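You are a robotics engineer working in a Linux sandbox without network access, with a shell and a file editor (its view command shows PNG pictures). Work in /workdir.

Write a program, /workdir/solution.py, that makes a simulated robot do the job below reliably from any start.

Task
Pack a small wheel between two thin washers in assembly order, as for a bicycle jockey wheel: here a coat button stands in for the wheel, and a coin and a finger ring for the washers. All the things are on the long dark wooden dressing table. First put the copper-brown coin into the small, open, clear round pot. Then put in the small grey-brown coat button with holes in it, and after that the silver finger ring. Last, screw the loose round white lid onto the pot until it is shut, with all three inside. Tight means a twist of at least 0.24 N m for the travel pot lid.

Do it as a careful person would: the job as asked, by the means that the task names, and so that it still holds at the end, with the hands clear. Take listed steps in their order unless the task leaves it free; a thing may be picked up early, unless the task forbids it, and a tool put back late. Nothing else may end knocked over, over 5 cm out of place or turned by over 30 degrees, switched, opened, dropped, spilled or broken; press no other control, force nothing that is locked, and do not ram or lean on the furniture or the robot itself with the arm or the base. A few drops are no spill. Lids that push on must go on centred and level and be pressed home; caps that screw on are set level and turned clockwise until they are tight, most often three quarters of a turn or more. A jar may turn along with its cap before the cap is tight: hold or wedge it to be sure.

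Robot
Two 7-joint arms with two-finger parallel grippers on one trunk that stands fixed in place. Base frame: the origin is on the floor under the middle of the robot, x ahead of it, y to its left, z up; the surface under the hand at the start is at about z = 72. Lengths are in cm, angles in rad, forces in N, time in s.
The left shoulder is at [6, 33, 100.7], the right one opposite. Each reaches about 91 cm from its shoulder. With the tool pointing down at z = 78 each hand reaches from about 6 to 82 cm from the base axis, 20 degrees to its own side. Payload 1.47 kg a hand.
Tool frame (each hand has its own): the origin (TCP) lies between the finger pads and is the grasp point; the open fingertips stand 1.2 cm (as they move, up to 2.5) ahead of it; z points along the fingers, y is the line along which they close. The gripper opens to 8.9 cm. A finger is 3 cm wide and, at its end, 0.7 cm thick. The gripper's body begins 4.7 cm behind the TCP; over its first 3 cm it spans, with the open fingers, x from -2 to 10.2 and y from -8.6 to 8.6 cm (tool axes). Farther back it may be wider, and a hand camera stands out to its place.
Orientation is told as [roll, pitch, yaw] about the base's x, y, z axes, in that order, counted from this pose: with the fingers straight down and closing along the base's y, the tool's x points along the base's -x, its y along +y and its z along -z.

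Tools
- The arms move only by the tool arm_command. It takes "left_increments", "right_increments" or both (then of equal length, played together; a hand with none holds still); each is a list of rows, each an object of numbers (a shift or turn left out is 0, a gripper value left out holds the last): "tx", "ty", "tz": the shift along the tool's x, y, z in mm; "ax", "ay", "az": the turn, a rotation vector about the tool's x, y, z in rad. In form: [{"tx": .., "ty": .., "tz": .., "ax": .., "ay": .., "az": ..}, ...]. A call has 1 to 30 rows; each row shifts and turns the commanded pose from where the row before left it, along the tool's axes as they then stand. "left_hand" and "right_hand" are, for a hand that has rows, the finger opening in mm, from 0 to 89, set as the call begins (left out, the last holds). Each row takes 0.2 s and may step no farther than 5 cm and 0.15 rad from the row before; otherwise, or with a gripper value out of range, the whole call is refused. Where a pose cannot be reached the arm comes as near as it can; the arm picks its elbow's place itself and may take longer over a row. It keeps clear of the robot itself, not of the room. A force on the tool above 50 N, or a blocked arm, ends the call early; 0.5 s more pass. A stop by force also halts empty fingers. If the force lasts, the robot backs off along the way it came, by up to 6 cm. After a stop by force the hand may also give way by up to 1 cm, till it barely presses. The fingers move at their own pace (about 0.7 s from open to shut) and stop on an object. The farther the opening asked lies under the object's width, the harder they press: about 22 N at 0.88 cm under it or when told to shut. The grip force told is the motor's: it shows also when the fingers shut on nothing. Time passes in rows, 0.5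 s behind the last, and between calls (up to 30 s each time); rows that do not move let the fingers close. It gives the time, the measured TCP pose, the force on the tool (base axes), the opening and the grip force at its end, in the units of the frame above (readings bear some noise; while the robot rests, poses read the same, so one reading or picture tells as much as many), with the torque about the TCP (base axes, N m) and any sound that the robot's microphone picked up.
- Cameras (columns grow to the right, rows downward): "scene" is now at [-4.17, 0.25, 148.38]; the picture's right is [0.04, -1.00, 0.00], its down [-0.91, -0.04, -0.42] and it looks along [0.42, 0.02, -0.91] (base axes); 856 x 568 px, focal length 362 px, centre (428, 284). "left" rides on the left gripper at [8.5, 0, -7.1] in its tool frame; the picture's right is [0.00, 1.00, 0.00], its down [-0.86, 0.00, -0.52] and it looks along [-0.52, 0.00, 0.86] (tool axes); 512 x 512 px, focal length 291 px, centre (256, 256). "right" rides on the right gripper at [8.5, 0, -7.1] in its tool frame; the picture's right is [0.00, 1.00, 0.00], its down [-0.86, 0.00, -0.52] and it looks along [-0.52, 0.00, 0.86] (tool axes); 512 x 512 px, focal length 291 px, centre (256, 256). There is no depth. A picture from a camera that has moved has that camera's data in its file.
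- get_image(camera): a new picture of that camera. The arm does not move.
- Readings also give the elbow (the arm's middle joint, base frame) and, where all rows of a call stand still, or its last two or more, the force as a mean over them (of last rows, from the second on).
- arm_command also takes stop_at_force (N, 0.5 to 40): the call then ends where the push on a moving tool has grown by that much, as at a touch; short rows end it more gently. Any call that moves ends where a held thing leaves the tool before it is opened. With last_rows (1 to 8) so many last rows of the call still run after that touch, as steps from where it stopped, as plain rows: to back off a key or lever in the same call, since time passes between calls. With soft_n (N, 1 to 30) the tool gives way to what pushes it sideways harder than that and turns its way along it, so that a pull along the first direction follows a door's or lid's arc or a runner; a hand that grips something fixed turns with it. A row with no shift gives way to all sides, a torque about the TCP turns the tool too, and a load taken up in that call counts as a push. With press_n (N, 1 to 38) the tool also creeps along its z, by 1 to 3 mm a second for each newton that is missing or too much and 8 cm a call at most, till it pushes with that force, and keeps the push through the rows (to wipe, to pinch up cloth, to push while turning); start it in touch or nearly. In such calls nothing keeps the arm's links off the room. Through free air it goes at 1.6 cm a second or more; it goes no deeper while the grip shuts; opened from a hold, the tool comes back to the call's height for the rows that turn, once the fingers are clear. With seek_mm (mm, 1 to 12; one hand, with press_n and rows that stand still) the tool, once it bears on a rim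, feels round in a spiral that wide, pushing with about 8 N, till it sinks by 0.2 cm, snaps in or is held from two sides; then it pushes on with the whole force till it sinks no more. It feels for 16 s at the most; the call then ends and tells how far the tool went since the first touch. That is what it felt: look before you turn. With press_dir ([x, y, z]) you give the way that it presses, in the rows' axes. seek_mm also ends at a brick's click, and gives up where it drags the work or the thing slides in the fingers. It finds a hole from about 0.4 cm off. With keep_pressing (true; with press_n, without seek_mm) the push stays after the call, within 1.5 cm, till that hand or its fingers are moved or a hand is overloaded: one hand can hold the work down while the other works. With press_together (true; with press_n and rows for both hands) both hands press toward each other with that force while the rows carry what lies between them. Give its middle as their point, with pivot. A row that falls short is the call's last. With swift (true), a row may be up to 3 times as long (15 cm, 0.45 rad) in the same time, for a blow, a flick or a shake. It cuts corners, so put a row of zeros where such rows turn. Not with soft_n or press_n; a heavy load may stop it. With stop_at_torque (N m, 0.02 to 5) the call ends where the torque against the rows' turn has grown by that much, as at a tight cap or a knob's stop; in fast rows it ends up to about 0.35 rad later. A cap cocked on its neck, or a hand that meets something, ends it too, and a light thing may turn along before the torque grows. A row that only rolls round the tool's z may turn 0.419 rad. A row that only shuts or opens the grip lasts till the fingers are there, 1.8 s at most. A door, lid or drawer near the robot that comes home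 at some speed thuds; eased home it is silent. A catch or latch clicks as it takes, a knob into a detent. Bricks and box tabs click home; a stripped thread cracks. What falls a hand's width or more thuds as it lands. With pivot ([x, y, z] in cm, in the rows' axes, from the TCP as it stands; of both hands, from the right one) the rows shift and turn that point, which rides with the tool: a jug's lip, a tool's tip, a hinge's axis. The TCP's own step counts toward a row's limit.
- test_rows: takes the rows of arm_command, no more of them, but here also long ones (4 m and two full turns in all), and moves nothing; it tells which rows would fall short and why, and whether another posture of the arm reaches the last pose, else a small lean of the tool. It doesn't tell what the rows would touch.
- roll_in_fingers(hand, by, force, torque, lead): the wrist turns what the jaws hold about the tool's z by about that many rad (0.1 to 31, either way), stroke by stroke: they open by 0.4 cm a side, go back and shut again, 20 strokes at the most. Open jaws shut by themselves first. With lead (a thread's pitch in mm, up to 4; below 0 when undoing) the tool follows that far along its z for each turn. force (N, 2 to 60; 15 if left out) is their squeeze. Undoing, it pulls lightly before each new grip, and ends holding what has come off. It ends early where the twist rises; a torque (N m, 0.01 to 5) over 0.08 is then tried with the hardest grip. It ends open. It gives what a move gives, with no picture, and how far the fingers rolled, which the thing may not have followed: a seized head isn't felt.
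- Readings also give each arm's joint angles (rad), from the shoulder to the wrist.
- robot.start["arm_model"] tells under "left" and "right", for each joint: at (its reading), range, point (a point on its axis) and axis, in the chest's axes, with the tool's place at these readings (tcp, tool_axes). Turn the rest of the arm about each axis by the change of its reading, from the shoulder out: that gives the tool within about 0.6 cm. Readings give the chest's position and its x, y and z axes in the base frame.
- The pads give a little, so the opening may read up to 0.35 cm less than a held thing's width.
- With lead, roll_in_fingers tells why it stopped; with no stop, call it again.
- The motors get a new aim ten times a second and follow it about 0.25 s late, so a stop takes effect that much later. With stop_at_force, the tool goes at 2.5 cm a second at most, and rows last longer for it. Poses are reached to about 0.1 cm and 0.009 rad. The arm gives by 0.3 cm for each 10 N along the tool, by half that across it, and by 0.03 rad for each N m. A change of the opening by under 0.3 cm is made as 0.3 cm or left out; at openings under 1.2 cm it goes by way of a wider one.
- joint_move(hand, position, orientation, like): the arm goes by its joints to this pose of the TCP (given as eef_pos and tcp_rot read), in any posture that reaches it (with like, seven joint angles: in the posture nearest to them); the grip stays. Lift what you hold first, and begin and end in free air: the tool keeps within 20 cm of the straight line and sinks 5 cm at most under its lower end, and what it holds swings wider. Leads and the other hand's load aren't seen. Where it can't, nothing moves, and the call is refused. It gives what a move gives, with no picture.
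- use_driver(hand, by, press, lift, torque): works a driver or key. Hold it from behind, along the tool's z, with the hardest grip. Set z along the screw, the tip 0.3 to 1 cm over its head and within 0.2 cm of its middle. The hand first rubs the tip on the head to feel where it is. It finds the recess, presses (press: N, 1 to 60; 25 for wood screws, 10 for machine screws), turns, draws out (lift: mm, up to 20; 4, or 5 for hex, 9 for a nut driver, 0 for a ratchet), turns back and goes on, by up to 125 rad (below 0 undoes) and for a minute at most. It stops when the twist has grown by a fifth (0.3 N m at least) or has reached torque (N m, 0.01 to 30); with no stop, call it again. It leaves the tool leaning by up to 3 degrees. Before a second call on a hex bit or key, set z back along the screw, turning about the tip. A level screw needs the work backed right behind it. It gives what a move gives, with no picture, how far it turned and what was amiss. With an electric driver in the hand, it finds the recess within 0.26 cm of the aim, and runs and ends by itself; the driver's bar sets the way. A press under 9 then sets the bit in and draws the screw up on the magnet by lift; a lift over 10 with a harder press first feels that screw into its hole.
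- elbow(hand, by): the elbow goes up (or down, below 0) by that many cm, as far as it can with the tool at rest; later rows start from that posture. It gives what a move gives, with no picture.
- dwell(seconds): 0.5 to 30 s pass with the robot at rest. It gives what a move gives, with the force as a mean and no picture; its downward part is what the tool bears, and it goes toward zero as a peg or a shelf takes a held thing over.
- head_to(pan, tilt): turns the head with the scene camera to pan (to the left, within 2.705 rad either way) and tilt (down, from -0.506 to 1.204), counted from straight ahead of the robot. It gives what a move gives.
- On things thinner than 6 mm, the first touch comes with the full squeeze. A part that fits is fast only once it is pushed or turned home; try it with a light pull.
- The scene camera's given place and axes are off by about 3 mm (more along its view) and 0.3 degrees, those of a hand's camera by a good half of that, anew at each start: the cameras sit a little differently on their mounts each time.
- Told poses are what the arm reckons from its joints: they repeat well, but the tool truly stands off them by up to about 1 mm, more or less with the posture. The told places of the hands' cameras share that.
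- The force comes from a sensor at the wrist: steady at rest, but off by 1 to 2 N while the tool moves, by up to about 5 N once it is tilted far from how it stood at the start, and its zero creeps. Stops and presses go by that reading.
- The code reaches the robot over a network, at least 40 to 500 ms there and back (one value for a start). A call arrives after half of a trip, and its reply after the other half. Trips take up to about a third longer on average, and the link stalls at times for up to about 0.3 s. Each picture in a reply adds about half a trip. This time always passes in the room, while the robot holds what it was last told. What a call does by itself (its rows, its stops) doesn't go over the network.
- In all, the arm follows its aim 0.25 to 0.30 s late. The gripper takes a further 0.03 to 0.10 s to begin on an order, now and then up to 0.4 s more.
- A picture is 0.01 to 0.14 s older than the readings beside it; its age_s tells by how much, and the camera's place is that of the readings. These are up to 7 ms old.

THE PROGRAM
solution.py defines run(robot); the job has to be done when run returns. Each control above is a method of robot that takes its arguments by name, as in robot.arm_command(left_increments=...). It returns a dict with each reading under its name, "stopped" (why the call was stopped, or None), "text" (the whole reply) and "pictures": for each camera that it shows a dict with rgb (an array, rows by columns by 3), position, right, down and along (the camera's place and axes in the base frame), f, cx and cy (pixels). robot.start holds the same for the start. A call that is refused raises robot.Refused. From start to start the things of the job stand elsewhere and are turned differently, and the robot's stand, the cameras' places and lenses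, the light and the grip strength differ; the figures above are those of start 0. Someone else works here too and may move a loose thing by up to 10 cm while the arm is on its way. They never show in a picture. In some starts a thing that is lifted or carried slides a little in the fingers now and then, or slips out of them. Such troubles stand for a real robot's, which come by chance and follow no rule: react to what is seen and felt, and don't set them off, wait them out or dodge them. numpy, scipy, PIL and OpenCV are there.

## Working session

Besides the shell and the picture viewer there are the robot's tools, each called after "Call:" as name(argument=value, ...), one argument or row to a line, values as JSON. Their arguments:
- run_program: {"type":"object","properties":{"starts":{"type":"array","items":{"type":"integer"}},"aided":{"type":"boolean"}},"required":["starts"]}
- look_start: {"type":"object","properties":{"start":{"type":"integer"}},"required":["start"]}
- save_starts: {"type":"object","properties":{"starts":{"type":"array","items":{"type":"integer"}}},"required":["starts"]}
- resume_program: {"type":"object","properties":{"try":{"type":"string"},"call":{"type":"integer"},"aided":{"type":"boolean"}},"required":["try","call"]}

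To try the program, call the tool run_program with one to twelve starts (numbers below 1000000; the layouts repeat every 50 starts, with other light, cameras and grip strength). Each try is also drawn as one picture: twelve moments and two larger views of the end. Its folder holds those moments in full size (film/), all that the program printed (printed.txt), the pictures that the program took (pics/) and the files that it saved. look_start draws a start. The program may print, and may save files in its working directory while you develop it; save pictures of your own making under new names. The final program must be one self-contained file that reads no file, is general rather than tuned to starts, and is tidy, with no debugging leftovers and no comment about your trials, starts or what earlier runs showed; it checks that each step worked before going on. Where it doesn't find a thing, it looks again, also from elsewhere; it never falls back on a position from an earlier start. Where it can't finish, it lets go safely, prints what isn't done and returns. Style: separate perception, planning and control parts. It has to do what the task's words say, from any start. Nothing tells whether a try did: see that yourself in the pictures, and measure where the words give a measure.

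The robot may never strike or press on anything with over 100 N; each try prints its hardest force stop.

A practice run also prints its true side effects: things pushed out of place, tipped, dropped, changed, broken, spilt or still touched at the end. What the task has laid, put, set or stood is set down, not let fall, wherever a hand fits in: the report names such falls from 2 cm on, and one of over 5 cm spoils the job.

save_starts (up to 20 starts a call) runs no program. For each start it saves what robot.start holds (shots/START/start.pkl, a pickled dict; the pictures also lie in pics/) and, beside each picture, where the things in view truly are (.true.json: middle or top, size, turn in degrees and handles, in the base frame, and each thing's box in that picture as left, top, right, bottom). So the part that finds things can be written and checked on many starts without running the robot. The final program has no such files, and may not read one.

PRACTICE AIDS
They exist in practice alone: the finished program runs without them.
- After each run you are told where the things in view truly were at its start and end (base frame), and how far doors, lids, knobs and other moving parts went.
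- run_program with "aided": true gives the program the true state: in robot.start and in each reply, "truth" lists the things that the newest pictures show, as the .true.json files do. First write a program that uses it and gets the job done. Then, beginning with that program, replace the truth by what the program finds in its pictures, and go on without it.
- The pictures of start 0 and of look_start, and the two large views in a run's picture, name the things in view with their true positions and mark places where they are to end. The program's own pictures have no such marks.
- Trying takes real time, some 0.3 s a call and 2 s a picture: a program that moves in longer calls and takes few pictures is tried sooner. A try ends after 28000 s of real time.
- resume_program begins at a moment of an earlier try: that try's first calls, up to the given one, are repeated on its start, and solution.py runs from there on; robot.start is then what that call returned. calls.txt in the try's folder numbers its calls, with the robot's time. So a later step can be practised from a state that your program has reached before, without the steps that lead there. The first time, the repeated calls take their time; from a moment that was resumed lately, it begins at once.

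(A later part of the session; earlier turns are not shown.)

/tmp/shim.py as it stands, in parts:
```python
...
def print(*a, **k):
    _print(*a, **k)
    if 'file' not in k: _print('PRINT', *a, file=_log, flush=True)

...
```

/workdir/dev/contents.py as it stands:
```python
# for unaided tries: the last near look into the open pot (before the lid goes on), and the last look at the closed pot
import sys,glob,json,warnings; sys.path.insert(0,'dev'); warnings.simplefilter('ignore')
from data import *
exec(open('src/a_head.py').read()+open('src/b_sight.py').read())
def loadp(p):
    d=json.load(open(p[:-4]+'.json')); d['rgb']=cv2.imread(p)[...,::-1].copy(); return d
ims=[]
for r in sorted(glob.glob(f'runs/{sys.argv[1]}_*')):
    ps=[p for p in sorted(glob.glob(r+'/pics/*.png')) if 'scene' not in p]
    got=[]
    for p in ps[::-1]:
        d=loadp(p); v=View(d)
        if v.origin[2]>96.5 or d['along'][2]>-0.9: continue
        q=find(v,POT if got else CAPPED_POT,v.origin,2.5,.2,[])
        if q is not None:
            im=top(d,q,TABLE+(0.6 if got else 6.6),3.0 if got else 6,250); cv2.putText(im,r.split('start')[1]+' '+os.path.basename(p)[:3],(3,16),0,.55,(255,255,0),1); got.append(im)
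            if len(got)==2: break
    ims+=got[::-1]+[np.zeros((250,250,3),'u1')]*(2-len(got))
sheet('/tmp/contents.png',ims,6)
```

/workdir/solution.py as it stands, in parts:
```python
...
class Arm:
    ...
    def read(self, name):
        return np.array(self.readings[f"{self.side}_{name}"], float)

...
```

Call:
run_program(
  starts=[40,41,42,43,44,45,46,47,48,49],
)

```text
start 40: the program ran to its end; ended at 302 s after 203 calls; force stops 0; side effects: none; picture: runs/036_start40/film.png
truly, at the start (base frame, cm): coin middle [53.2, 16.4, 72.1], turned -100.0 degrees; travel pot middle [64.4, 5.3, 75.1], turned 161.0 degrees; coat button middle [55.0, -6.6, 72.2], turned 87.0 degrees; finger ring middle [52.0, -17.0, 72.1], turned -90.0 degrees; toner cap middle [73.8, -21.6, 84.4], turned -40.0 degrees; toner bottle middle [73.8, -21.6, 79.0], turned -40.0 degrees; coral lip tint cap middle [75.0, -13.7, 80.4], turned -78.0 degrees; baby oil cap middle [82.4, -26.7, 83.7], turned -82.0 degrees; eye cream jar lid middle [75.6, -26.3, 76.2], turned -90.0 degrees; sun cream tube middle [76.2, -18.1, 77.9], turned 105.0 degrees; violet perfume cap middle [79.0, -21.3, 78.8], turned -40.0 degrees; serum cap middle [80.7, -14.3, 81.0], turned -160.0 degrees; eye cream jar middle [75.6, -26.3, 74.5], turned -90.0 degrees; coral lip tint middle [75.0, -13.7, 75.8], turned -78.0 degrees; violet perfume middle [79.0, -21.3, 75.9], turned -40.0 degrees; baby oil bottle middle [82.4, -26.7, 78.5], turned -82.0 degrees
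truly, at the end (base frame, cm): travel pot middle [64.5, 4.9, 75.1], turned 155.0 degrees; television power button middle [68.1, -58.0, 75.9], slid to -0.0 (shut 0.0, open 0.2); toner cap middle [73.8, -21.6, 84.4], turned -40.0 degrees; cotton pad box middle [64.2, -64.9, 77.5], turned -90.0 degrees; cloudy pouch middle [75.0, -47.5, 72.6]; powder compact lid middle [76.3, -33.7, 73.9], turned to -0.0 degrees (shut 0.0, open 110.0); eye cream jar lid middle [75.6, -26.3, 76.2], turned -90.0 degrees; toner bottle middle [73.8, -21.6, 79.0], turned -40.0 degrees; powder compact middle [76.4, -33.7, 72.9], turned -90.0 degrees; eye cream jar middle [75.6, -26.3, 74.5], turned -90.0 degrees; emery board middle [78.2, -38.9, 72.5], turned 0.0 degrees; television remote middle [79.5, 48.5, 72.8], turned -90.0 degrees; baby oil cap middle [82.4, -26.7, 83.7], turned -82.0 degrees; sponge middle [75.0, 60.0, 73.6]; sun cream tube middle [76.2, -18.1, 77.9], turned 105.0 degrees; violet perfume cap middle [79.0, -21.3, 78.8], turned -40.0 degrees
truly, parts that move: television power button slides from 0 (shut) to 2 (open) mm: -0 at the start, -0 to -0 on the way, -0 at the end; powder compact lid turns from 0 (shut) to 110 (open) degrees: -0 at the start, -0 to -0 on the way, -0 at the end; channel down button slides from 0 (shut) to 2 (open) mm: -0 at the start, -0 to -0 on the way, -0 at the end; top chest drawer slides from 0 (shut) to 328 (open) mm: 0 at the start, 0 to 0 on the way, 0 at the end; hair mist bottle button slides from 0 (shut) to 5 (open) mm: -0 at the start, -0 to -0 on the way, -0 at the end
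The coin is in the pot.
The button is in the pot.
The ring is in the pot.
The lid is on: it went round by 251 degrees and took 0.39 N m.
The job is done.

start 41: the program ran to its end; ended at 406 s after 230 calls; force stops 0; side effects: none; picture: runs/036_start41/film.png
truly, at the start (base frame, cm): coin middle [53.8, 24.2, 72.1], turned 118.0 degrees; travel pot middle [62.7, 27.6, 75.1], turned -84.0 degrees; coat button middle [52.6, 0.5, 72.2], turned -54.0 degrees; finger ring middle [52.0, -12.0, 72.1], turned -90.0 degrees; travel pot lid middle [60.0, -3.0, 72.7], turned -90.0 degrees; toner cap middle [73.8, -16.6, 84.4], turned -40.0 degrees; coral lip tint cap middle [75.0, -8.7, 80.4], turned -78.0 degrees; toner bottle middle [73.8, -16.6, 79.0], turned -40.0 degrees; coral lip tint middle [75.0, -8.7, 75.8], turned -78.0 degrees; sun cream tube middle [76.2, -13.1, 77.9], turned 105.0 degrees; powder brush middle [72.3, 8.3, 73.2], turned -32.0 degrees; serum cap middle [80.7, -9.3, 81.0], turned -160.0 degrees; violet perfume cap middle [79.0, -16.3, 78.8], turned -40.0 degrees; eye cream jar lid middle [75.6, -21.3, 76.2], turned -90.0 degrees; sun cream tube cap middle [76.2, -13.1, 73.3], turned 105.0 degrees; serum bottle middle [80.7, -9.3, 77.2], turned -160.0 degrees
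truly, at the end (base frame, cm): coin middle [62.3, 27.8, 72.5], turned 164.0 degrees; travel pot middle [62.8, 27.5, 75.1], turned -83.0 degrees; travel pot lid middle [62.8, 27.5, 77.8], turned 8.0 degrees; television power button middle [68.1, -53.0, 75.9], slid to -0.0 (shut 0.0, open 0.2); cotton pad box middle [64.2, -59.9, 77.5], turned -90.0 degrees; baby shoe middle [54.1, -66.2, 77.4]; cloudy pouch middle [75.0, -42.5, 72.6]; plastic basket middle [51.0, -71.7, 77.4], turned -103.0 degrees; toner cap middle [73.8, -16.6, 84.4], turned -40.0 degrees; powder compact lid middle [76.4, -28.7, 73.9], turned to -0.0 degrees (shut 0.0, open 110.0); powder compact middle [76.4, -28.7, 72.9], turned -90.0 degrees; emery board middle [78.2, -33.9, 72.5], turned 0.0 degrees; eye cream jar lid middle [75.6, -21.3, 76.2], turned -90.0 degrees; toner bottle middle [73.8, -16.6, 79.0], turned -40.0 degrees; eye cream jar middle [75.6, -21.3, 74.5], turned -90.0 degrees; hair dryer middle [85.8, 34.3, 75.4], turned 90.0 degrees
truly, parts that move: channel up button slides from 0 (shut) to 2 (open) mm: -0 at the start, -0 to -0 on the way, -0 at the end; powder compact lid turns from 0 (shut) to 110 (open) degrees: -0 at the start, -0 to -0 on the way, -0 at the end; top chest drawer slides from 0 (shut) to 328 (open) mm: 0 at the start, 0 to 0 on the way, 0 at the end; hair dryer switch slides from 0 (shut) to 14 (open) mm: -0 at the start, -0 to -0 on the way, -0 at the end; channel down button slides from 0 (shut) to 2 (open) mm: -0 at the start, -0 to -0 on the way, -0 at the end; television power button slides from 0 (shut) to 2 (open) mm: -0 at the start, -0 to -0 on the way, -0 at the end; middle chest drawer slides from 0 (shut) to 328 (open) mm: 0 at the start,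 0 to 0 on the way, 0 at the end
The coin is in the pot.
The button is in the pot.
Setback in the step 'put the ring into the pot': the fingers have missed the ring
The ring is in the pot.
The lid is on: it went round by 251 degrees and took 0.41 N m.
The job is done.

start 42: the program ran to its end; ended at 331 s after 240 calls; force stops 0; side effects: none; picture: runs/036_start42/film.png
truly, at the start (base frame, cm): coin middle [51.3, 17.3, 72.1], turned -123.0 degrees; travel pot middle [50.6, 11.7, 75.1], turned 10.0 degrees; coat button middle [52.7, -4.5, 72.2], turned -19.0 degrees; finger ring middle [53.3, -19.0, 72.1], turned -52.0 degrees; travel pot lid middle [60.0, -8.0, 72.7], turned -90.0 degrees
truly, at the end (base frame, cm): coin middle [50.3, 11.8, 72.5], turned -97.0 degrees; travel pot middle [50.8, 11.4, 75.1], turned 6.0 degrees; travel pot lid middle [50.8, 11.4, 77.8], turned 7.0 degrees; television power button middle [68.1, -58.0, 75.9], slid to -0.0 (shut 0.0, open 0.2); toner cap middle [73.8, -21.6, 84.4], turned -40.0 degrees; cotton pad box middle [64.2, -64.9, 77.5], turned -90.0 degrees; cloudy pouch middle [75.0, -47.5, 72.6]; powder compact lid middle [76.3, -33.7, 73.9], turned to -0.0 degrees (shut 0.0, open 110.0); eye cream jar lid middle [75.6, -26.3, 76.2], turned -90.0 degrees; toner bottle middle [73.8, -21.6, 79.0], turned -40.0 degrees; powder compact middle [76.4, -33.7, 72.9], turned -90.0 degrees; eye cream jar middle [75.6, -26.3, 74.5], turned -90.0 degrees; emery board middle [78.2, -38.9, 72.5], turned 0.0 degrees; baby oil cap middle [82.4, -26.7, 83.7], turned -82.0 degrees; television remote middle [79.5, 48.5, 72.8], turned -90.0 degrees; sponge middle [75.0, 60.0, 73.6]
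truly, parts that move: television power button slides from 0 (shut) to 2 (open) mm: -0 at the start, -0 to -0 on the way, -0 at the end; powder compact lid turns from 0 (shut) to 110 (open) degrees: -0 at the start, -0 to -0 on the way, -0 at the end; top chest drawer slides from 0 (shut) to 328 (open) mm: 0 at the start, 0 to 0 on the way, 0 at the end; hair dryer switch slides from 0 (shut) to 14 (open) mm: -0 at the start, -0 to -0 on the way, -0 at the end; middle chest drawer slides from 0 (shut) to 328 (open) mm: 0 at the start, 0 to 0 on the way, 0 at the end
The coin is in the pot.
The button is in the pot.
Setback in the step 'put the ring into the pot': the right arm did not arrive (stopped in row 9 (right hand): the held thing left the tool)
The ring is in the pot.
The lid is on: it went round by 251 degrees and took 0.41 N m.
The job is done.

start 43: the program ran to its end; ended at 309 s after 207 calls; force stops 0; side effects: none; picture: runs/036_start43/film.png
truly, at the start (base frame, cm): coin middle [51.0, 11.0, 72.1], turned 8.0 degrees; travel pot middle [51.8, 18.3, 75.1], turned -136.0 degrees; coat button middle [52.7, -11.9, 72.2], turned -7.0 degrees; finger ring middle [51.7, -22.8, 72.1], turned -89.0 degrees; travel pot lid middle [60.0, -13.0, 72.7], turned -90.0 degrees; hair dryer middle [85.8, 24.3, 75.4], turned 90.0 degrees
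truly, at the end (base frame, cm): coin middle [51.8, 18.9, 72.5], turned 51.0 degrees; travel pot middle [51.9, 18.1, 75.1], turned -138.0 degrees; coat button middle [51.3, 17.1, 72.7], turned 22.0 degrees; travel pot lid middle [51.9, 18.1, 77.8], turned 9.0 degrees; toner cap middle [73.8, -26.6, 84.4], turned -40.0 degrees; toner bottle middle [73.8, -26.6, 79.0], turned -40.0 degrees; eye cream jar lid middle [75.6, -31.3, 76.2], turned -90.0 degrees; powder compact lid middle [76.3, -38.7, 73.9], turned to -0.0 degrees (shut 0.0, open 110.0); television power button middle [68.1, -63.0, 75.9], slid to -0.0 (shut 0.0, open 0.2); eye cream jar middle [75.6, -31.3, 74.5], turned -90.0 degrees; powder compact middle [76.4, -38.7, 72.9], turned -90.0 degrees; cloudy pouch middle [75.0, -52.5, 72.6]; sun cream tube middle [76.2, -23.1, 77.9], turned 105.0 degrees; sponge middle [75.0, 55.0, 73.6]; coral lip tint cap middle [75.0, -18.7, 80.4], turned -78.0 degrees; emery board middle [78.2, -43.9, 72.5], turned 0.0 degrees
truly, parts that move: television power button slides from 0 (shut) to 2 (open) mm: -0 at the start, -0 to -0 on the way, -0 at the end; top chest drawer slides from 0 (shut) to 328 (open) mm: 0 at the start, 0 to 0 on the way, 0 at the end; hair dryer switch slides from 0 (shut) to 14 (open) mm: -0 at the start, -0 to -0 on the way, -0 at the end; middle chest drawer slides from 0 (shut) to 328 (open) mm: 0 at the start, 0 to 0 on the way, 0 at the end; hair mist bottle button slides from 0 (shut) to 5 (open) mm: -0 at the start, -0 to -0 on the way, -0 at the end; channel down button slides from 0 (shut) to 2 (open) mm: -0 at the start, -0 to -0 on the way, -0 at the end; channel up button slides from 0 (shut) to 2 (open) mm: -0 at the start, -0 to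 -0 on the way, -0 at the end; standby button slides from 0 (shut) to 2 (open) mm: -0 at the start, -0 to -0 on the way, -0 at the end
The coin is in the pot.
The button is in the pot.
The ring is in the pot.
The lid is on: it went round by 250 degrees and took 0.39 N m.
The job is done.

start 44: the program ran to its end; ended at 309 s after 207 calls; force stops 0; side effects: none; picture: runs/036_start44/film.png
truly, at the start (base frame, cm): coin middle [52.3, 14.1, 72.1], turned -91.0 degrees; travel pot middle [47.3, -17.7, 75.1], turned 26.0 degrees; coat button middle [54.3, -10.6, 72.2], turned -61.0 degrees; finger ring middle [52.0, -22.0, 72.1], turned -90.0 degrees; toner cap middle [73.8, -26.6, 84.4], turned -40.0 degrees; travel pot lid middle [60.0, -13.0, 72.7], turned -90.0 degrees; toner bottle middle [73.8, -26.6, 79.0], turned -40.0 degrees; powder brush middle [72.3, -1.7, 73.2], turned -32.0 degrees; coral lip tint cap middle [75.0, -18.7, 80.4], turned -78.0 degrees; eye cream jar lid middle [75.6, -31.3, 76.2], turned -90.0 degrees; sun cream tube middle [76.2, -23.1, 77.9], turned 105.0 degrees; baby oil cap middle [82.4, -31.7, 83.7], turned -82.0 degrees; eye cream jar middle [75.6, -31.3, 74.5], turned -90.0 degrees; violet perfume cap middle [79.0, -26.3, 78.8], turned -40.0 degrees; powder compact lid middle [76.3, -38.7, 73.9], turned to -0.0 degrees (shut 0.0, open 110.0); coral lip tint middle [75.0, -18.7, 75.8], turned -78.0 degrees
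truly, at the end (base frame, cm): coin middle [47.5, -17.8, 72.5], turned -171.0 degrees; travel pot middle [47.4, -17.7, 75.1], turned 26.0 degrees; finger ring middle [47.6, -18.2, 72.7], turned -66.0 degrees; travel pot lid middle [47.4, -17.7, 77.8], turned 8.0 degrees; toner cap middle [73.8, -26.6, 84.4], turned -40.0 degrees; toner bottle middle [73.8, -26.6, 79.0], turned -40.0 degrees; eye cream jar lid middle [75.6, -31.3, 76.2], turned -90.0 degrees; powder compact lid middle [76.3, -38.7, 73.9], turned to -0.0 degrees (shut 0.0, open 110.0); eye cream jar middle [75.6, -31.3, 74.5], turned -90.0 degrees; television power button middle [68.1, -63.0, 75.9], slid to -0.0 (shut 0.0, open 0.2); powder compact middle [76.4, -38.7, 72.9], turned -90.0 degrees; cloudy pouch middle [75.0, -52.5, 72.6]; sun cream tube middle [76.2, -23.1, 77.9], turned 105.0 degrees; sponge middle [75.0, 55.0, 73.6]; coral lip tint cap middle [75.0, -18.7, 80.4], turned -78.0 degrees; emery board middle [78.2, -43.9, 72.5], turned 0.0 degrees
truly, parts that move: powder compact lid turns from 0 (shut) to 110 (open) degrees: -0 at the start, -0 to -0 on the way, -0 at the end; channel down button slides from 0 (shut) to 2 (open) mm: -0 at the start, -0 to -0 on the way, -0 at the end; channel up button slides from 0 (shut) to 2 (open) mm: -0 at the start, -0 to -0 on the way, -0 at the end; television power button slides from 0 (shut) to 2 (open) mm: -0 at the start, -0 to -0 on the way, -0 at the end; top chest drawer slides from 0 (shut) to 328 (open) mm: 0 at the start, 0 to 0 on the way, 0 at the end; hair dryer switch slides from 0 (shut) to 14 (open) mm: -0 at the start, -0 to -0 on the way, -0 at the end
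The coin is in the pot.
The button is in the pot.
The ring is in the pot.
The lid is on: it went round by 251 degrees and took 0.40 N m.
The job is done.

start 45: the program ran to its end; ended at 363 s after 239 calls; force stops 0; side effects: none; picture: runs/036_start45/film.png
truly, at the start (base frame, cm): coin middle [52.8, 18.4, 72.1], turned -143.0 degrees; travel pot middle [61.2, 16.1, 75.1], turned -99.0 degrees; coat button middle [52.4, -5.2, 72.2], turned 174.0 degrees; finger ring middle [52.0, -17.0, 72.1], turned -90.0 degrees; travel pot lid middle [60.0, -8.0, 72.7], turned -90.0 degrees; toner cap middle [73.8, -21.6, 84.4], turned -40.0 degrees; coral lip tint cap middle [75.0, -13.7, 80.4], turned -78.0 degrees; toner bottle middle [73.8, -21.6, 79.0], turned -40.0 degrees; sun cream tube middle [76.2, -18.1, 77.9], turned 105.0 degrees; coral lip tint middle [75.0, -13.7, 75.8], turned -78.0 degrees; eye cream jar lid middle [75.6, -26.3, 76.2], turned -90.0 degrees; serum cap middle [80.7, -14.3, 81.0], turned -160.0 degrees; eye cream jar middle [75.6, -26.3, 74.5], turned -90.0 degrees; sun cream tube cap middle [76.2, -18.1, 73.3], turned 105.0 degrees; baby oil cap middle [82.4, -26.7, 83.7], turned -82.0 degrees
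truly, at the end (base frame, cm): coin middle [60.4, 16.2, 72.5], turned -50.0 degrees; travel pot middle [61.3, 16.3, 75.1], turned -99.0 degrees; travel pot lid middle [61.3, 16.3, 77.8], turned 8.0 degrees; television power button middle [68.1, -58.0, 75.9], slid to -0.0 (shut 0.0, open 0.2); toner cap middle [73.8, -21.6, 84.4], turned -40.0 degrees; cotton pad box middle [64.2, -64.9, 77.5], turned -90.0 degrees; cloudy pouch middle [75.0, -47.5, 72.6]; powder compact lid middle [76.3, -33.7, 73.9], turned to -0.0 degrees (shut 0.0, open 110.0); eye cream jar lid middle [75.6, -26.3, 76.2], turned -90.0 degrees; toner bottle middle [73.8, -21.6, 79.0], turned -40.0 degrees; powder compact middle [76.4, -33.7, 72.9], turned -90.0 degrees; eye cream jar middle [75.6, -26.3, 74.5], turned -90.0 degrees; emery board middle [78.2, -38.9, 72.5], turned 0.0 degrees; baby oil cap middle [82.4, -26.7, 83.7], turned -82.0 degrees; television remote middle [79.5, 48.5, 72.8], turned -90.0 degrees; sponge middle [75.0, 60.0, 73.6]
truly, parts that move: television power button slides from 0 (shut) to 2 (open) mm: -0 at the start, -0 to -0 on the way, -0 at the end; powder compact lid turns from 0 (shut) to 110 (open) degrees: -0 at the start, -0 to -0 on the way, -0 at the end; top chest drawer slides from 0 (shut) to 328 (open) mm: 0 at the start, 0 to 0 on the way, 0 at the end; hair dryer switch slides from 0 (shut) to 14 (open) mm: -0 at the start, -0 to -0 on the way, -0 at the end; middle chest drawer slides from 0 (shut) to 328 (open) mm: 0 at the start, 0 to 0 on the way, 0 at the end
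The coin is in the pot.
The button is in the pot.
Setback in the step 'put the ring into the pot': the left arm did not arrive (stopped in row 4 (left hand): the held thing left the tool)
The ring is in the pot.
The lid is on: it went round by 252 degrees and took 0.40 N m.
The job is done.

start 46: the program ran to its end; ended at 399 s after 301 calls; force stops 0; side effects: none; picture: runs/036_start46/film.png
truly, at the start (base frame, cm): coin middle [57.4, 14.1, 72.1], turned 60.0 degrees; travel pot middle [71.2, 21.7, 75.1], turned 100.0 degrees; coat button middle [57.5, -9.4, 72.2], turned -95.0 degrees; finger ring middle [58.6, -21.3, 72.1], turned 29.0 degrees; travel pot lid middle [65.0, -13.0, 72.7], turned -90.0 degrees; toner cap middle [78.8, -26.6, 84.4], turned -40.0 degrees; coral lip tint cap middle [80.0, -18.7, 80.4], turned -78.0 degrees
truly, at the end (base frame, cm): travel pot middle [71.3, 21.5, 75.1], turned 101.0 degrees; travel pot lid middle [71.3, 21.5, 77.8], turned 8.0 degrees; toner cap middle [78.8, -26.6, 84.4], turned -40.0 degrees; toner bottle middle [78.8, -26.6, 79.0], turned -40.0 degrees; eye cream jar lid middle [80.6, -31.3, 76.2], turned -90.0 degrees; powder compact lid middle [81.3, -38.7, 73.9], turned to -0.0 degrees (shut 0.0, open 110.0); eye cream jar middle [80.6, -31.3, 74.5], turned -90.0 degrees; cotton pad box middle [69.2, -69.9, 77.5], turned -90.0 degrees; cloudy pouch middle [80.0, -52.5, 72.6]; baby shoe middle [59.1, -76.2, 77.4]; sponge middle [80.0, 55.0, 73.6]; sun cream tube middle [81.2, -23.1, 77.9], turned 105.0 degrees; coral lip tint cap middle [80.0, -18.7, 80.4], turned -78.0 degrees; emery board middle [83.2, -43.9, 72.5], turned 0.0 degrees; baby oil cap middle [87.4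, -31.7, 83.7], turned -82.0 degrees; television remote middle [84.5, 43.5, 72.8], turned -90.0 degrees
truly, parts that move: channel down button slides from 0 (shut) to 2 (open) mm: -0 at the start, -0 to -0 on the way, -0 at the end; channel up button slides from 0 (shut) to 2 (open) mm: -0 at the start, -0 to -0 on the way, -0 at the end; powder compact lid turns from 0 (shut) to 110 (open) degrees: -0 at the start, -0 to -0 on the way, -0 at the end; top chest drawer slides from 0 (shut) to 328 (open) mm: 0 at the start, 0 to 0 on the way, 0 at the end; hair dryer switch slides from 0 (shut) to 14 (open) mm: -0 at the start, -0 to -0 on the way, -0 at the end; standby button slides from 0 (shut) to 2 (open) mm: -0 at the start, -0 to -0 on the way, -0 at the end; middle chest drawer slides from 0 (shut) to 328 (open) mm: 0 at the start, 0 to 0 on the way, 0 at the end; lotion pump slides from 0 (shut) to 14 (open) mm: -0 at the start, -0 to -0 on the way, -0 at the end
Setback in the step 'put the coin into the pot': the left arm did not arrive (stopped in row 7 (left hand): the held thing left the tool)
The coin is in the pot.
The button is in the pot.
Setback in the step 'put the ring into the pot': the fingers have missed the ring
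Setback in the step 'put the ring into the pot': the ring is 7.2 cm from where it was
Setback in the step 'put the ring into the pot': the left arm did not arrive (stopped in row 6 (left hand): the held thing left the tool)
The ring is in the pot.
The lid is on: it went round by 251 degrees and took 0.40 N m.
The job is done.

start 47: the program ran to its end; ended at 283 s after 221 calls; force stops 0; side effects: none; picture: runs/036_start47/film.png
truly, at the start (base frame, cm): coin middle [52.0, 18.0, 72.1], turned -90.0 degrees; travel pot middle [45.6, -7.5, 75.1], turned -87.0 degrees; coat button middle [52.2, -6.2, 72.2], turned 129.0 degrees; finger ring middle [52.6, -16.0, 72.1], turned -54.0 degrees; toner cap middle [73.8, -21.6, 84.4], turned -40.0 degrees; toner bottle middle [73.8, -21.6, 79.0], turned -40.0 degrees; coral lip tint cap middle [75.0, -13.7, 80.4], turned -78.0 degrees; eye cream jar lid middle [75.6, -26.3, 76.2], turned -90.0 degrees; travel pot lid middle [60.0, -8.0, 72.7], turned -90.0 degrees; baby oil cap middle [82.4, -26.7, 83.7], turned -82.0 degrees; sun cream tube middle [76.2, -18.1, 77.9], turned 105.0 degrees; violet perfume cap middle [79.0, -21.3, 78.8], turned -40.0 degrees; eye cream jar middle [75.6, -26.3, 74.5], turned -90.0 degrees; powder compact lid middle [76.3, -33.7, 73.9], turned to -0.0 degrees (shut 0.0, open 110.0); coral lip tint middle [75.0, -13.7, 75.8], turned -78.0 degrees; serum cap middle [80.7, -14.3, 81.0], turned -160.0 degrees
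truly, at the end (base frame, cm): travel pot middle [45.4, -7.6, 75.1], turned -88.0 degrees; television power button middle [68.1, -58.0, 75.9], slid to -0.0 (shut 0.0, open 0.2); toner cap middle [73.8, -21.6, 84.4], turned -40.0 degrees; cotton pad box middle [64.2, -64.9, 77.5], turned -90.0 degrees; travel pot lid middle [45.4, -7.6, 77.8], turned 10.0 degrees; cloudy pouch middle [75.0, -47.5, 72.6]; powder compact lid middle [76.3, -33.7, 73.9], turned to -0.0 degrees (shut 0.0, open 110.0); eye cream jar lid middle [75.6, -26.3, 76.2], turned -90.0 degrees; toner bottle middle [73.8, -21.6, 79.0], turned -40.0 degrees; powder compact middle [76.4, -33.7, 72.9], turned -90.0 degrees; eye cream jar middle [75.6, -26.3, 74.5], turned -90.0 degrees; emery board middle [78.2, -38.9, 72.5], turned 0.0 degrees; television remote middle [79.5, 48.5, 72.8], turned -90.0 degrees; baby oil cap middle [82.4, -26.7, 83.7], turned -82.0 degrees; sponge middle [75.0, 60.0, 73.6]; sun cream tube middle [76.2, -18.1, 77.9], turned 105.0 degrees
truly, parts that move: powder compact lid turns from 0 (shut) to 110 (open) degrees: -0 at the start, -0 to -0 on the way, -0 at the end; television power button slides from 0 (shut) to 2 (open) mm: -0 at the start, -0 to -0 on the way, -0 at the end; top chest drawer slides from 0 (shut) to 328 (open) mm: 0 at the start, 0 to 0 on the way, 0 at the end; hair dryer switch slides from 0 (shut) to 14 (open) mm: -0 at the start, -0 to -0 on the way, -0 at the end
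The coin is in the pot.
The button is in the pot.
The ring is in the pot.
The lid is on: it went round by 249 degrees and took 0.41 N m.
The job is done.

start 48: the program ran to its end; ended at 317 s after 228 calls; force stops 0; side effects: none; picture: runs/036_start48/film.png
truly, at the start (base frame, cm): coin middle [57.0, 13.0, 72.1], turned -90.0 degrees; travel pot middle [56.0, 7.4, 75.1], turned 28.0 degrees; coat button middle [54.4, -8.3, 72.2], turned -115.0 degrees; finger ring middle [57.6, -23.1, 72.1], turned 79.0 degrees; travel pot lid middle [65.0, -13.0, 72.7], turned -90.0 degrees; toner cap middle [78.8, -26.6, 84.4], turned -40.0 degrees; coral lip tint cap middle [80.0, -18.7, 80.4], turned -78.0 degrees
truly, at the end (base frame, cm): coin middle [56.2, 6.5, 72.5], turned -72.0 degrees; travel pot middle [56.0, 7.3, 75.1], turned 29.0 degrees; coat button middle [55.6, 8.4, 72.7], turned -12.0 degrees; lip tint cap middle [53.3, -72.9, 80.3], turned -65.0 degrees; toner cap middle [78.8, -26.6, 84.4], turned -40.0 degrees; travel pot lid middle [56.0, 7.3, 77.8], turned 9.0 degrees; toner bottle middle [78.8, -26.6, 79.0], turned -40.0 degrees; eye cream jar lid middle [80.6, -31.3, 76.2], turned -90.0 degrees; powder compact lid middle [81.3, -38.7, 73.9], turned to -0.0 degrees (shut 0.0, open 110.0); eye cream jar middle [80.6, -31.3, 74.5], turned -90.0 degrees; cotton pad box middle [69.2, -69.9, 77.5], turned -90.0 degrees; channel down button middle [82.5, 43.5, 73.7], slid to -0.0 (shut 0.0, open 0.2); cloudy pouch middle [80.0, -52.5, 72.6]; baby shoe middle [59.1, -76.2, 77.4]; sponge middle [80.0, 55.0, 73.6]; sun cream tube middle [81.2, -23.1, 77.9], turned 105.0 degrees
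truly, parts that move: channel up button slides from 0 (shut) to 2 (open) mm: -0 at the start, -0 to -0 on the way, -0 at the end; television power button slides from 0 (shut) to 2 (open) mm: -0 at the start, -0 to -0 on the way, -0 at the end; powder compact lid turns from 0 (shut) to 110 (open) degrees: -0 at the start, -0 to -0 on the way, -0 at the end; top chest drawer slides from 0 (shut) to 328 (open) mm: 0 at the start, 0 to 0 on the way, 0 at the end; hair dryer switch slides from 0 (shut) to 14 (open) mm: -0 at the start, -0 to -0 on the way, -0 at the end; middle chest drawer slides from 0 (shut) to 328 (open) mm: 0 at the start, 0 to 0 on the way, 0 at the end; channel down button slides from 0 (shut) to 2 (open) mm: -0 at the start, -0 to -0 on the way, -0 at the end
Setback in the step 'put the coin into the pot': the left arm did not arrive (stopped in row 6 (left hand): the held thing left the tool)
The coin is in the pot.
The button is in the pot.
The ring is in the pot.
The lid is on: it went round by 252 degrees and took 0.40 N m.
The job is done.

start 49: the program ran to its end; ended at 396 s after 303 calls; force stops 0; side effects: none; picture: runs/036_start49/film.png
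truly, at the start (base frame, cm): coin middle [56.2, 16.0, 72.1], turned -108.0 degrees; travel pot middle [56.5, 5.2, 75.1], turned 25.0 degrees; coat button middle [59.2, -4.2, 72.2], turned -47.0 degrees; finger ring middle [57.0, -17.0, 72.1], turned -90.0 degrees; travel pot lid middle [65.0, -8.0, 72.7], turned -90.0 degrees
truly, at the end (base frame, cm): travel pot middle [56.3, 5.7, 75.1], turned 27.0 degrees; television power button middle [73.1, -58.0, 75.9], slid to -0.0 (shut 0.0, open 0.2); cotton pad box middle [69.2, -64.9, 77.5], turned -90.0 degrees; toner cap middle [78.8, -21.6, 84.4], turned -40.0 degrees; travel pot lid middle [56.3, 5.7, 77.8], turned 1.0 degrees; cloudy pouch middle [80.0, -47.5, 72.6]; toner bottle middle [78.8, -21.6, 79.0], turned -40.0 degrees; powder compact lid middle [81.3, -33.7, 73.9], turned to -0.0 degrees (shut 0.0, open 110.0); eye cream jar lid middle [80.6, -26.3, 76.2], turned -90.0 degrees; eye cream jar middle [80.6, -26.3, 74.5], turned -90.0 degrees; plastic basket middle [56.0, -76.7, 77.4], turned -103.0 degrees; baby shoe middle [58.2, -77.0, 77.4]; emery board middle [83.2, -38.9, 72.5], turned 0.0 degrees; sponge middle [80.0, 60.0, 73.6]; television remote middle [84.5, 48.5, 72.8], turned -90.0 degrees; sun cream tube middle [81.2, -18.1, 77.9], turned 105.0 degrees
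truly, parts that move: television power button slides from 0 (shut) to 2 (open) mm: -0 at the start, -0 to -0 on the way, -0 at the end; powder compact lid turns from 0 (shut) to 110 (open) degrees: -0 at the start, -0 to -0 on the way, -0 at the end; top chest drawer slides from 0 (shut) to 328 (open) mm: 0 at the start, 0 to 0 on the way, 0 at the end; hair dryer switch slides from 0 (shut) to 14 (open) mm: -0 at the start, -0 to -0 on the way, -0 at the end; middle chest drawer slides from 0 (shut) to 328 (open) mm: 0 at the start, 0 to 0 on the way, 0 at the end; channel down button slides from 0 (shut) to 2 (open) mm: -0 at the start, -0 to -0 on the way, -0 at the end
The coin is in the pot.
The button is in the pot.
Setback in the step 'put the ring into the pot': the fingers have missed the ring
Setback in the step 'put the ring into the pot': the ring is not seen where it was
Setback in the step 'put the ring into the pot': the right arm did not arrive (stopped in row 7 (right hand): the held thing left the tool)
The ring is in the pot.
The lid is on: it went round by 250 degrees and took 0.41 N m.
The job is done.
```

```bash
cd /workdir && python3 dev/contents.py 036 && md5sum solution.py runs/036_start40/solution.py
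```

```text
e7de8dd64c67e42eebb8fc6a62035cfd  solution.py
e7de8dd64c67e42eebb8fc6a62035cfd  runs/036_start40/solution.py
```

View /tmp/contents.png

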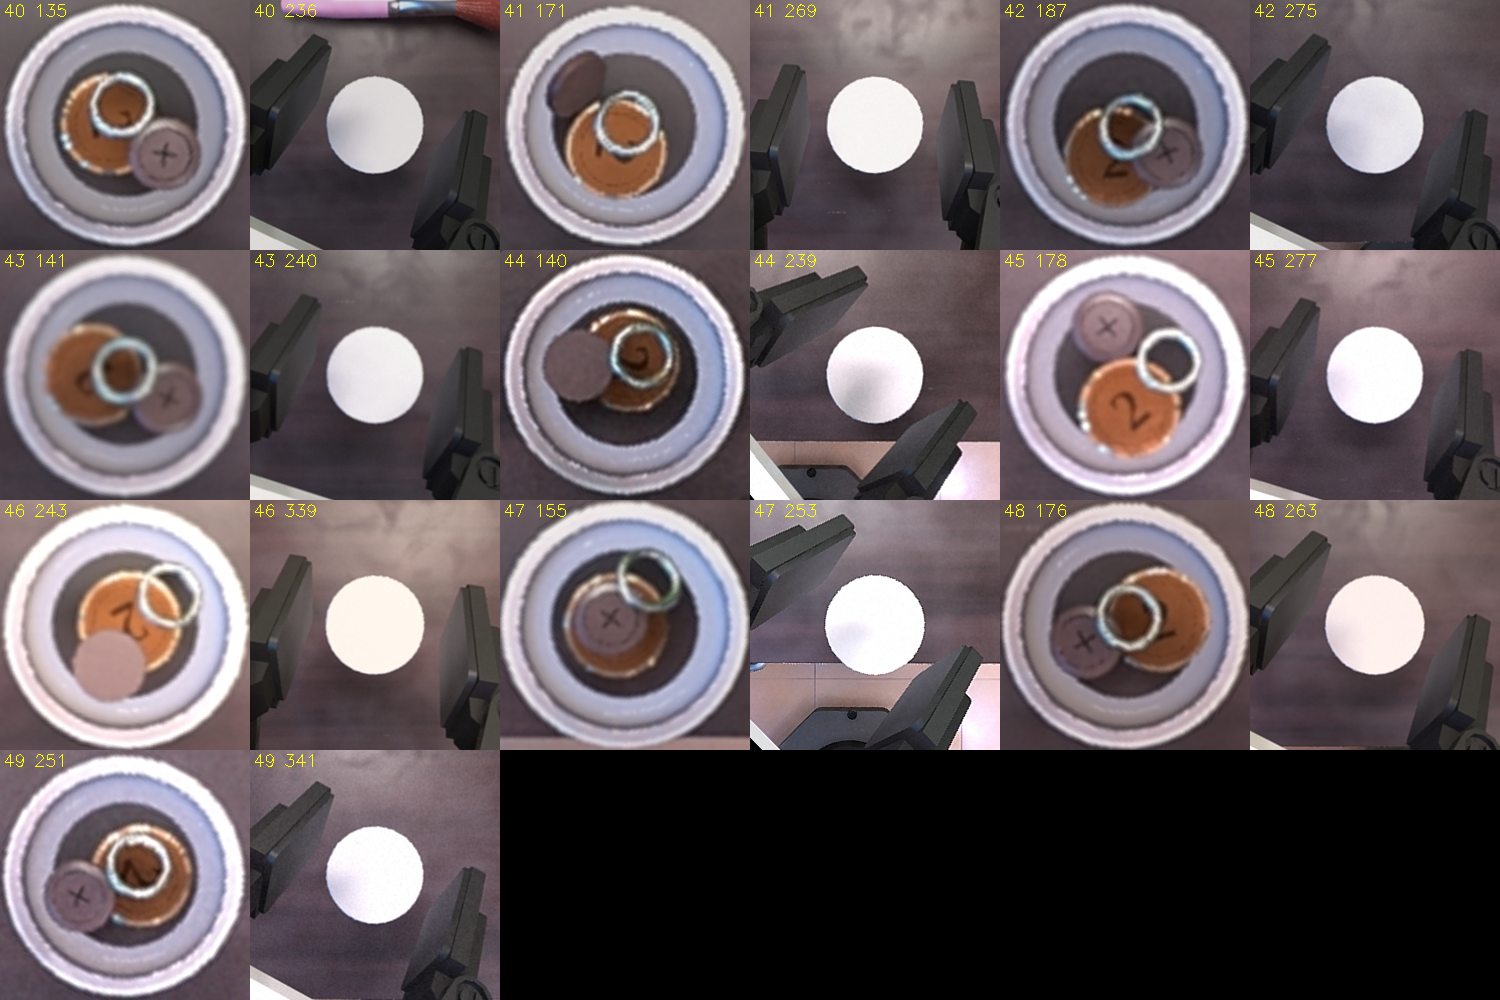

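View /workdir/runs/036_start40/film.png

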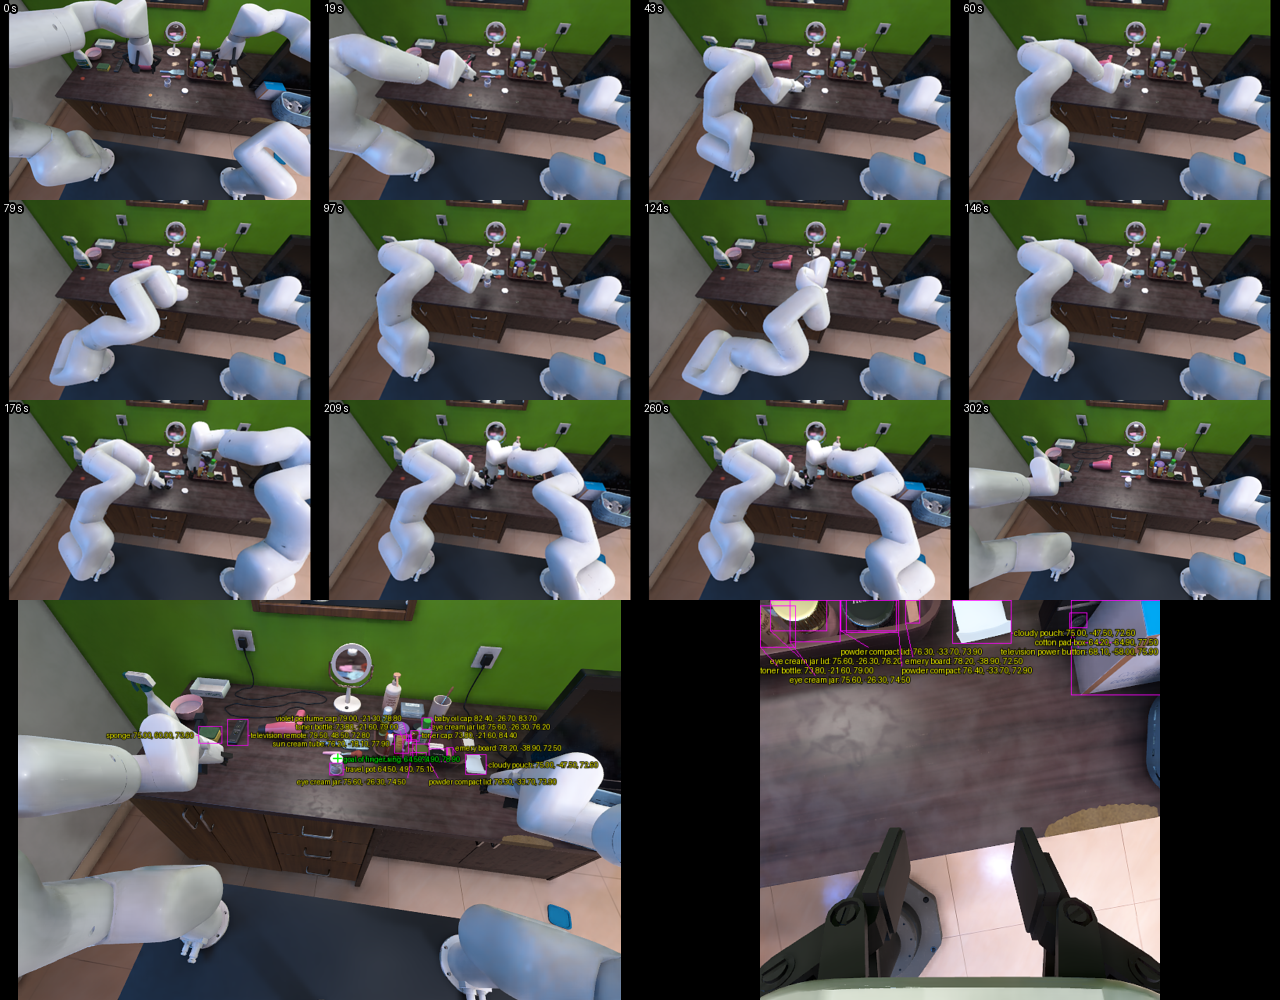

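```bash
cd /workdir && md5sum solution.py && python3 -c "import ast;ast.parse(open('solution.py').read());print('parses')" && wc -l solution.py && grep -nE "open\(|pickle|truth|imwrite|\.save\(" solution.py | head
```

```text
e7de8dd64c67e42eebb8fc6a62035cfd  solution.py
parses
1132 solution.py
```

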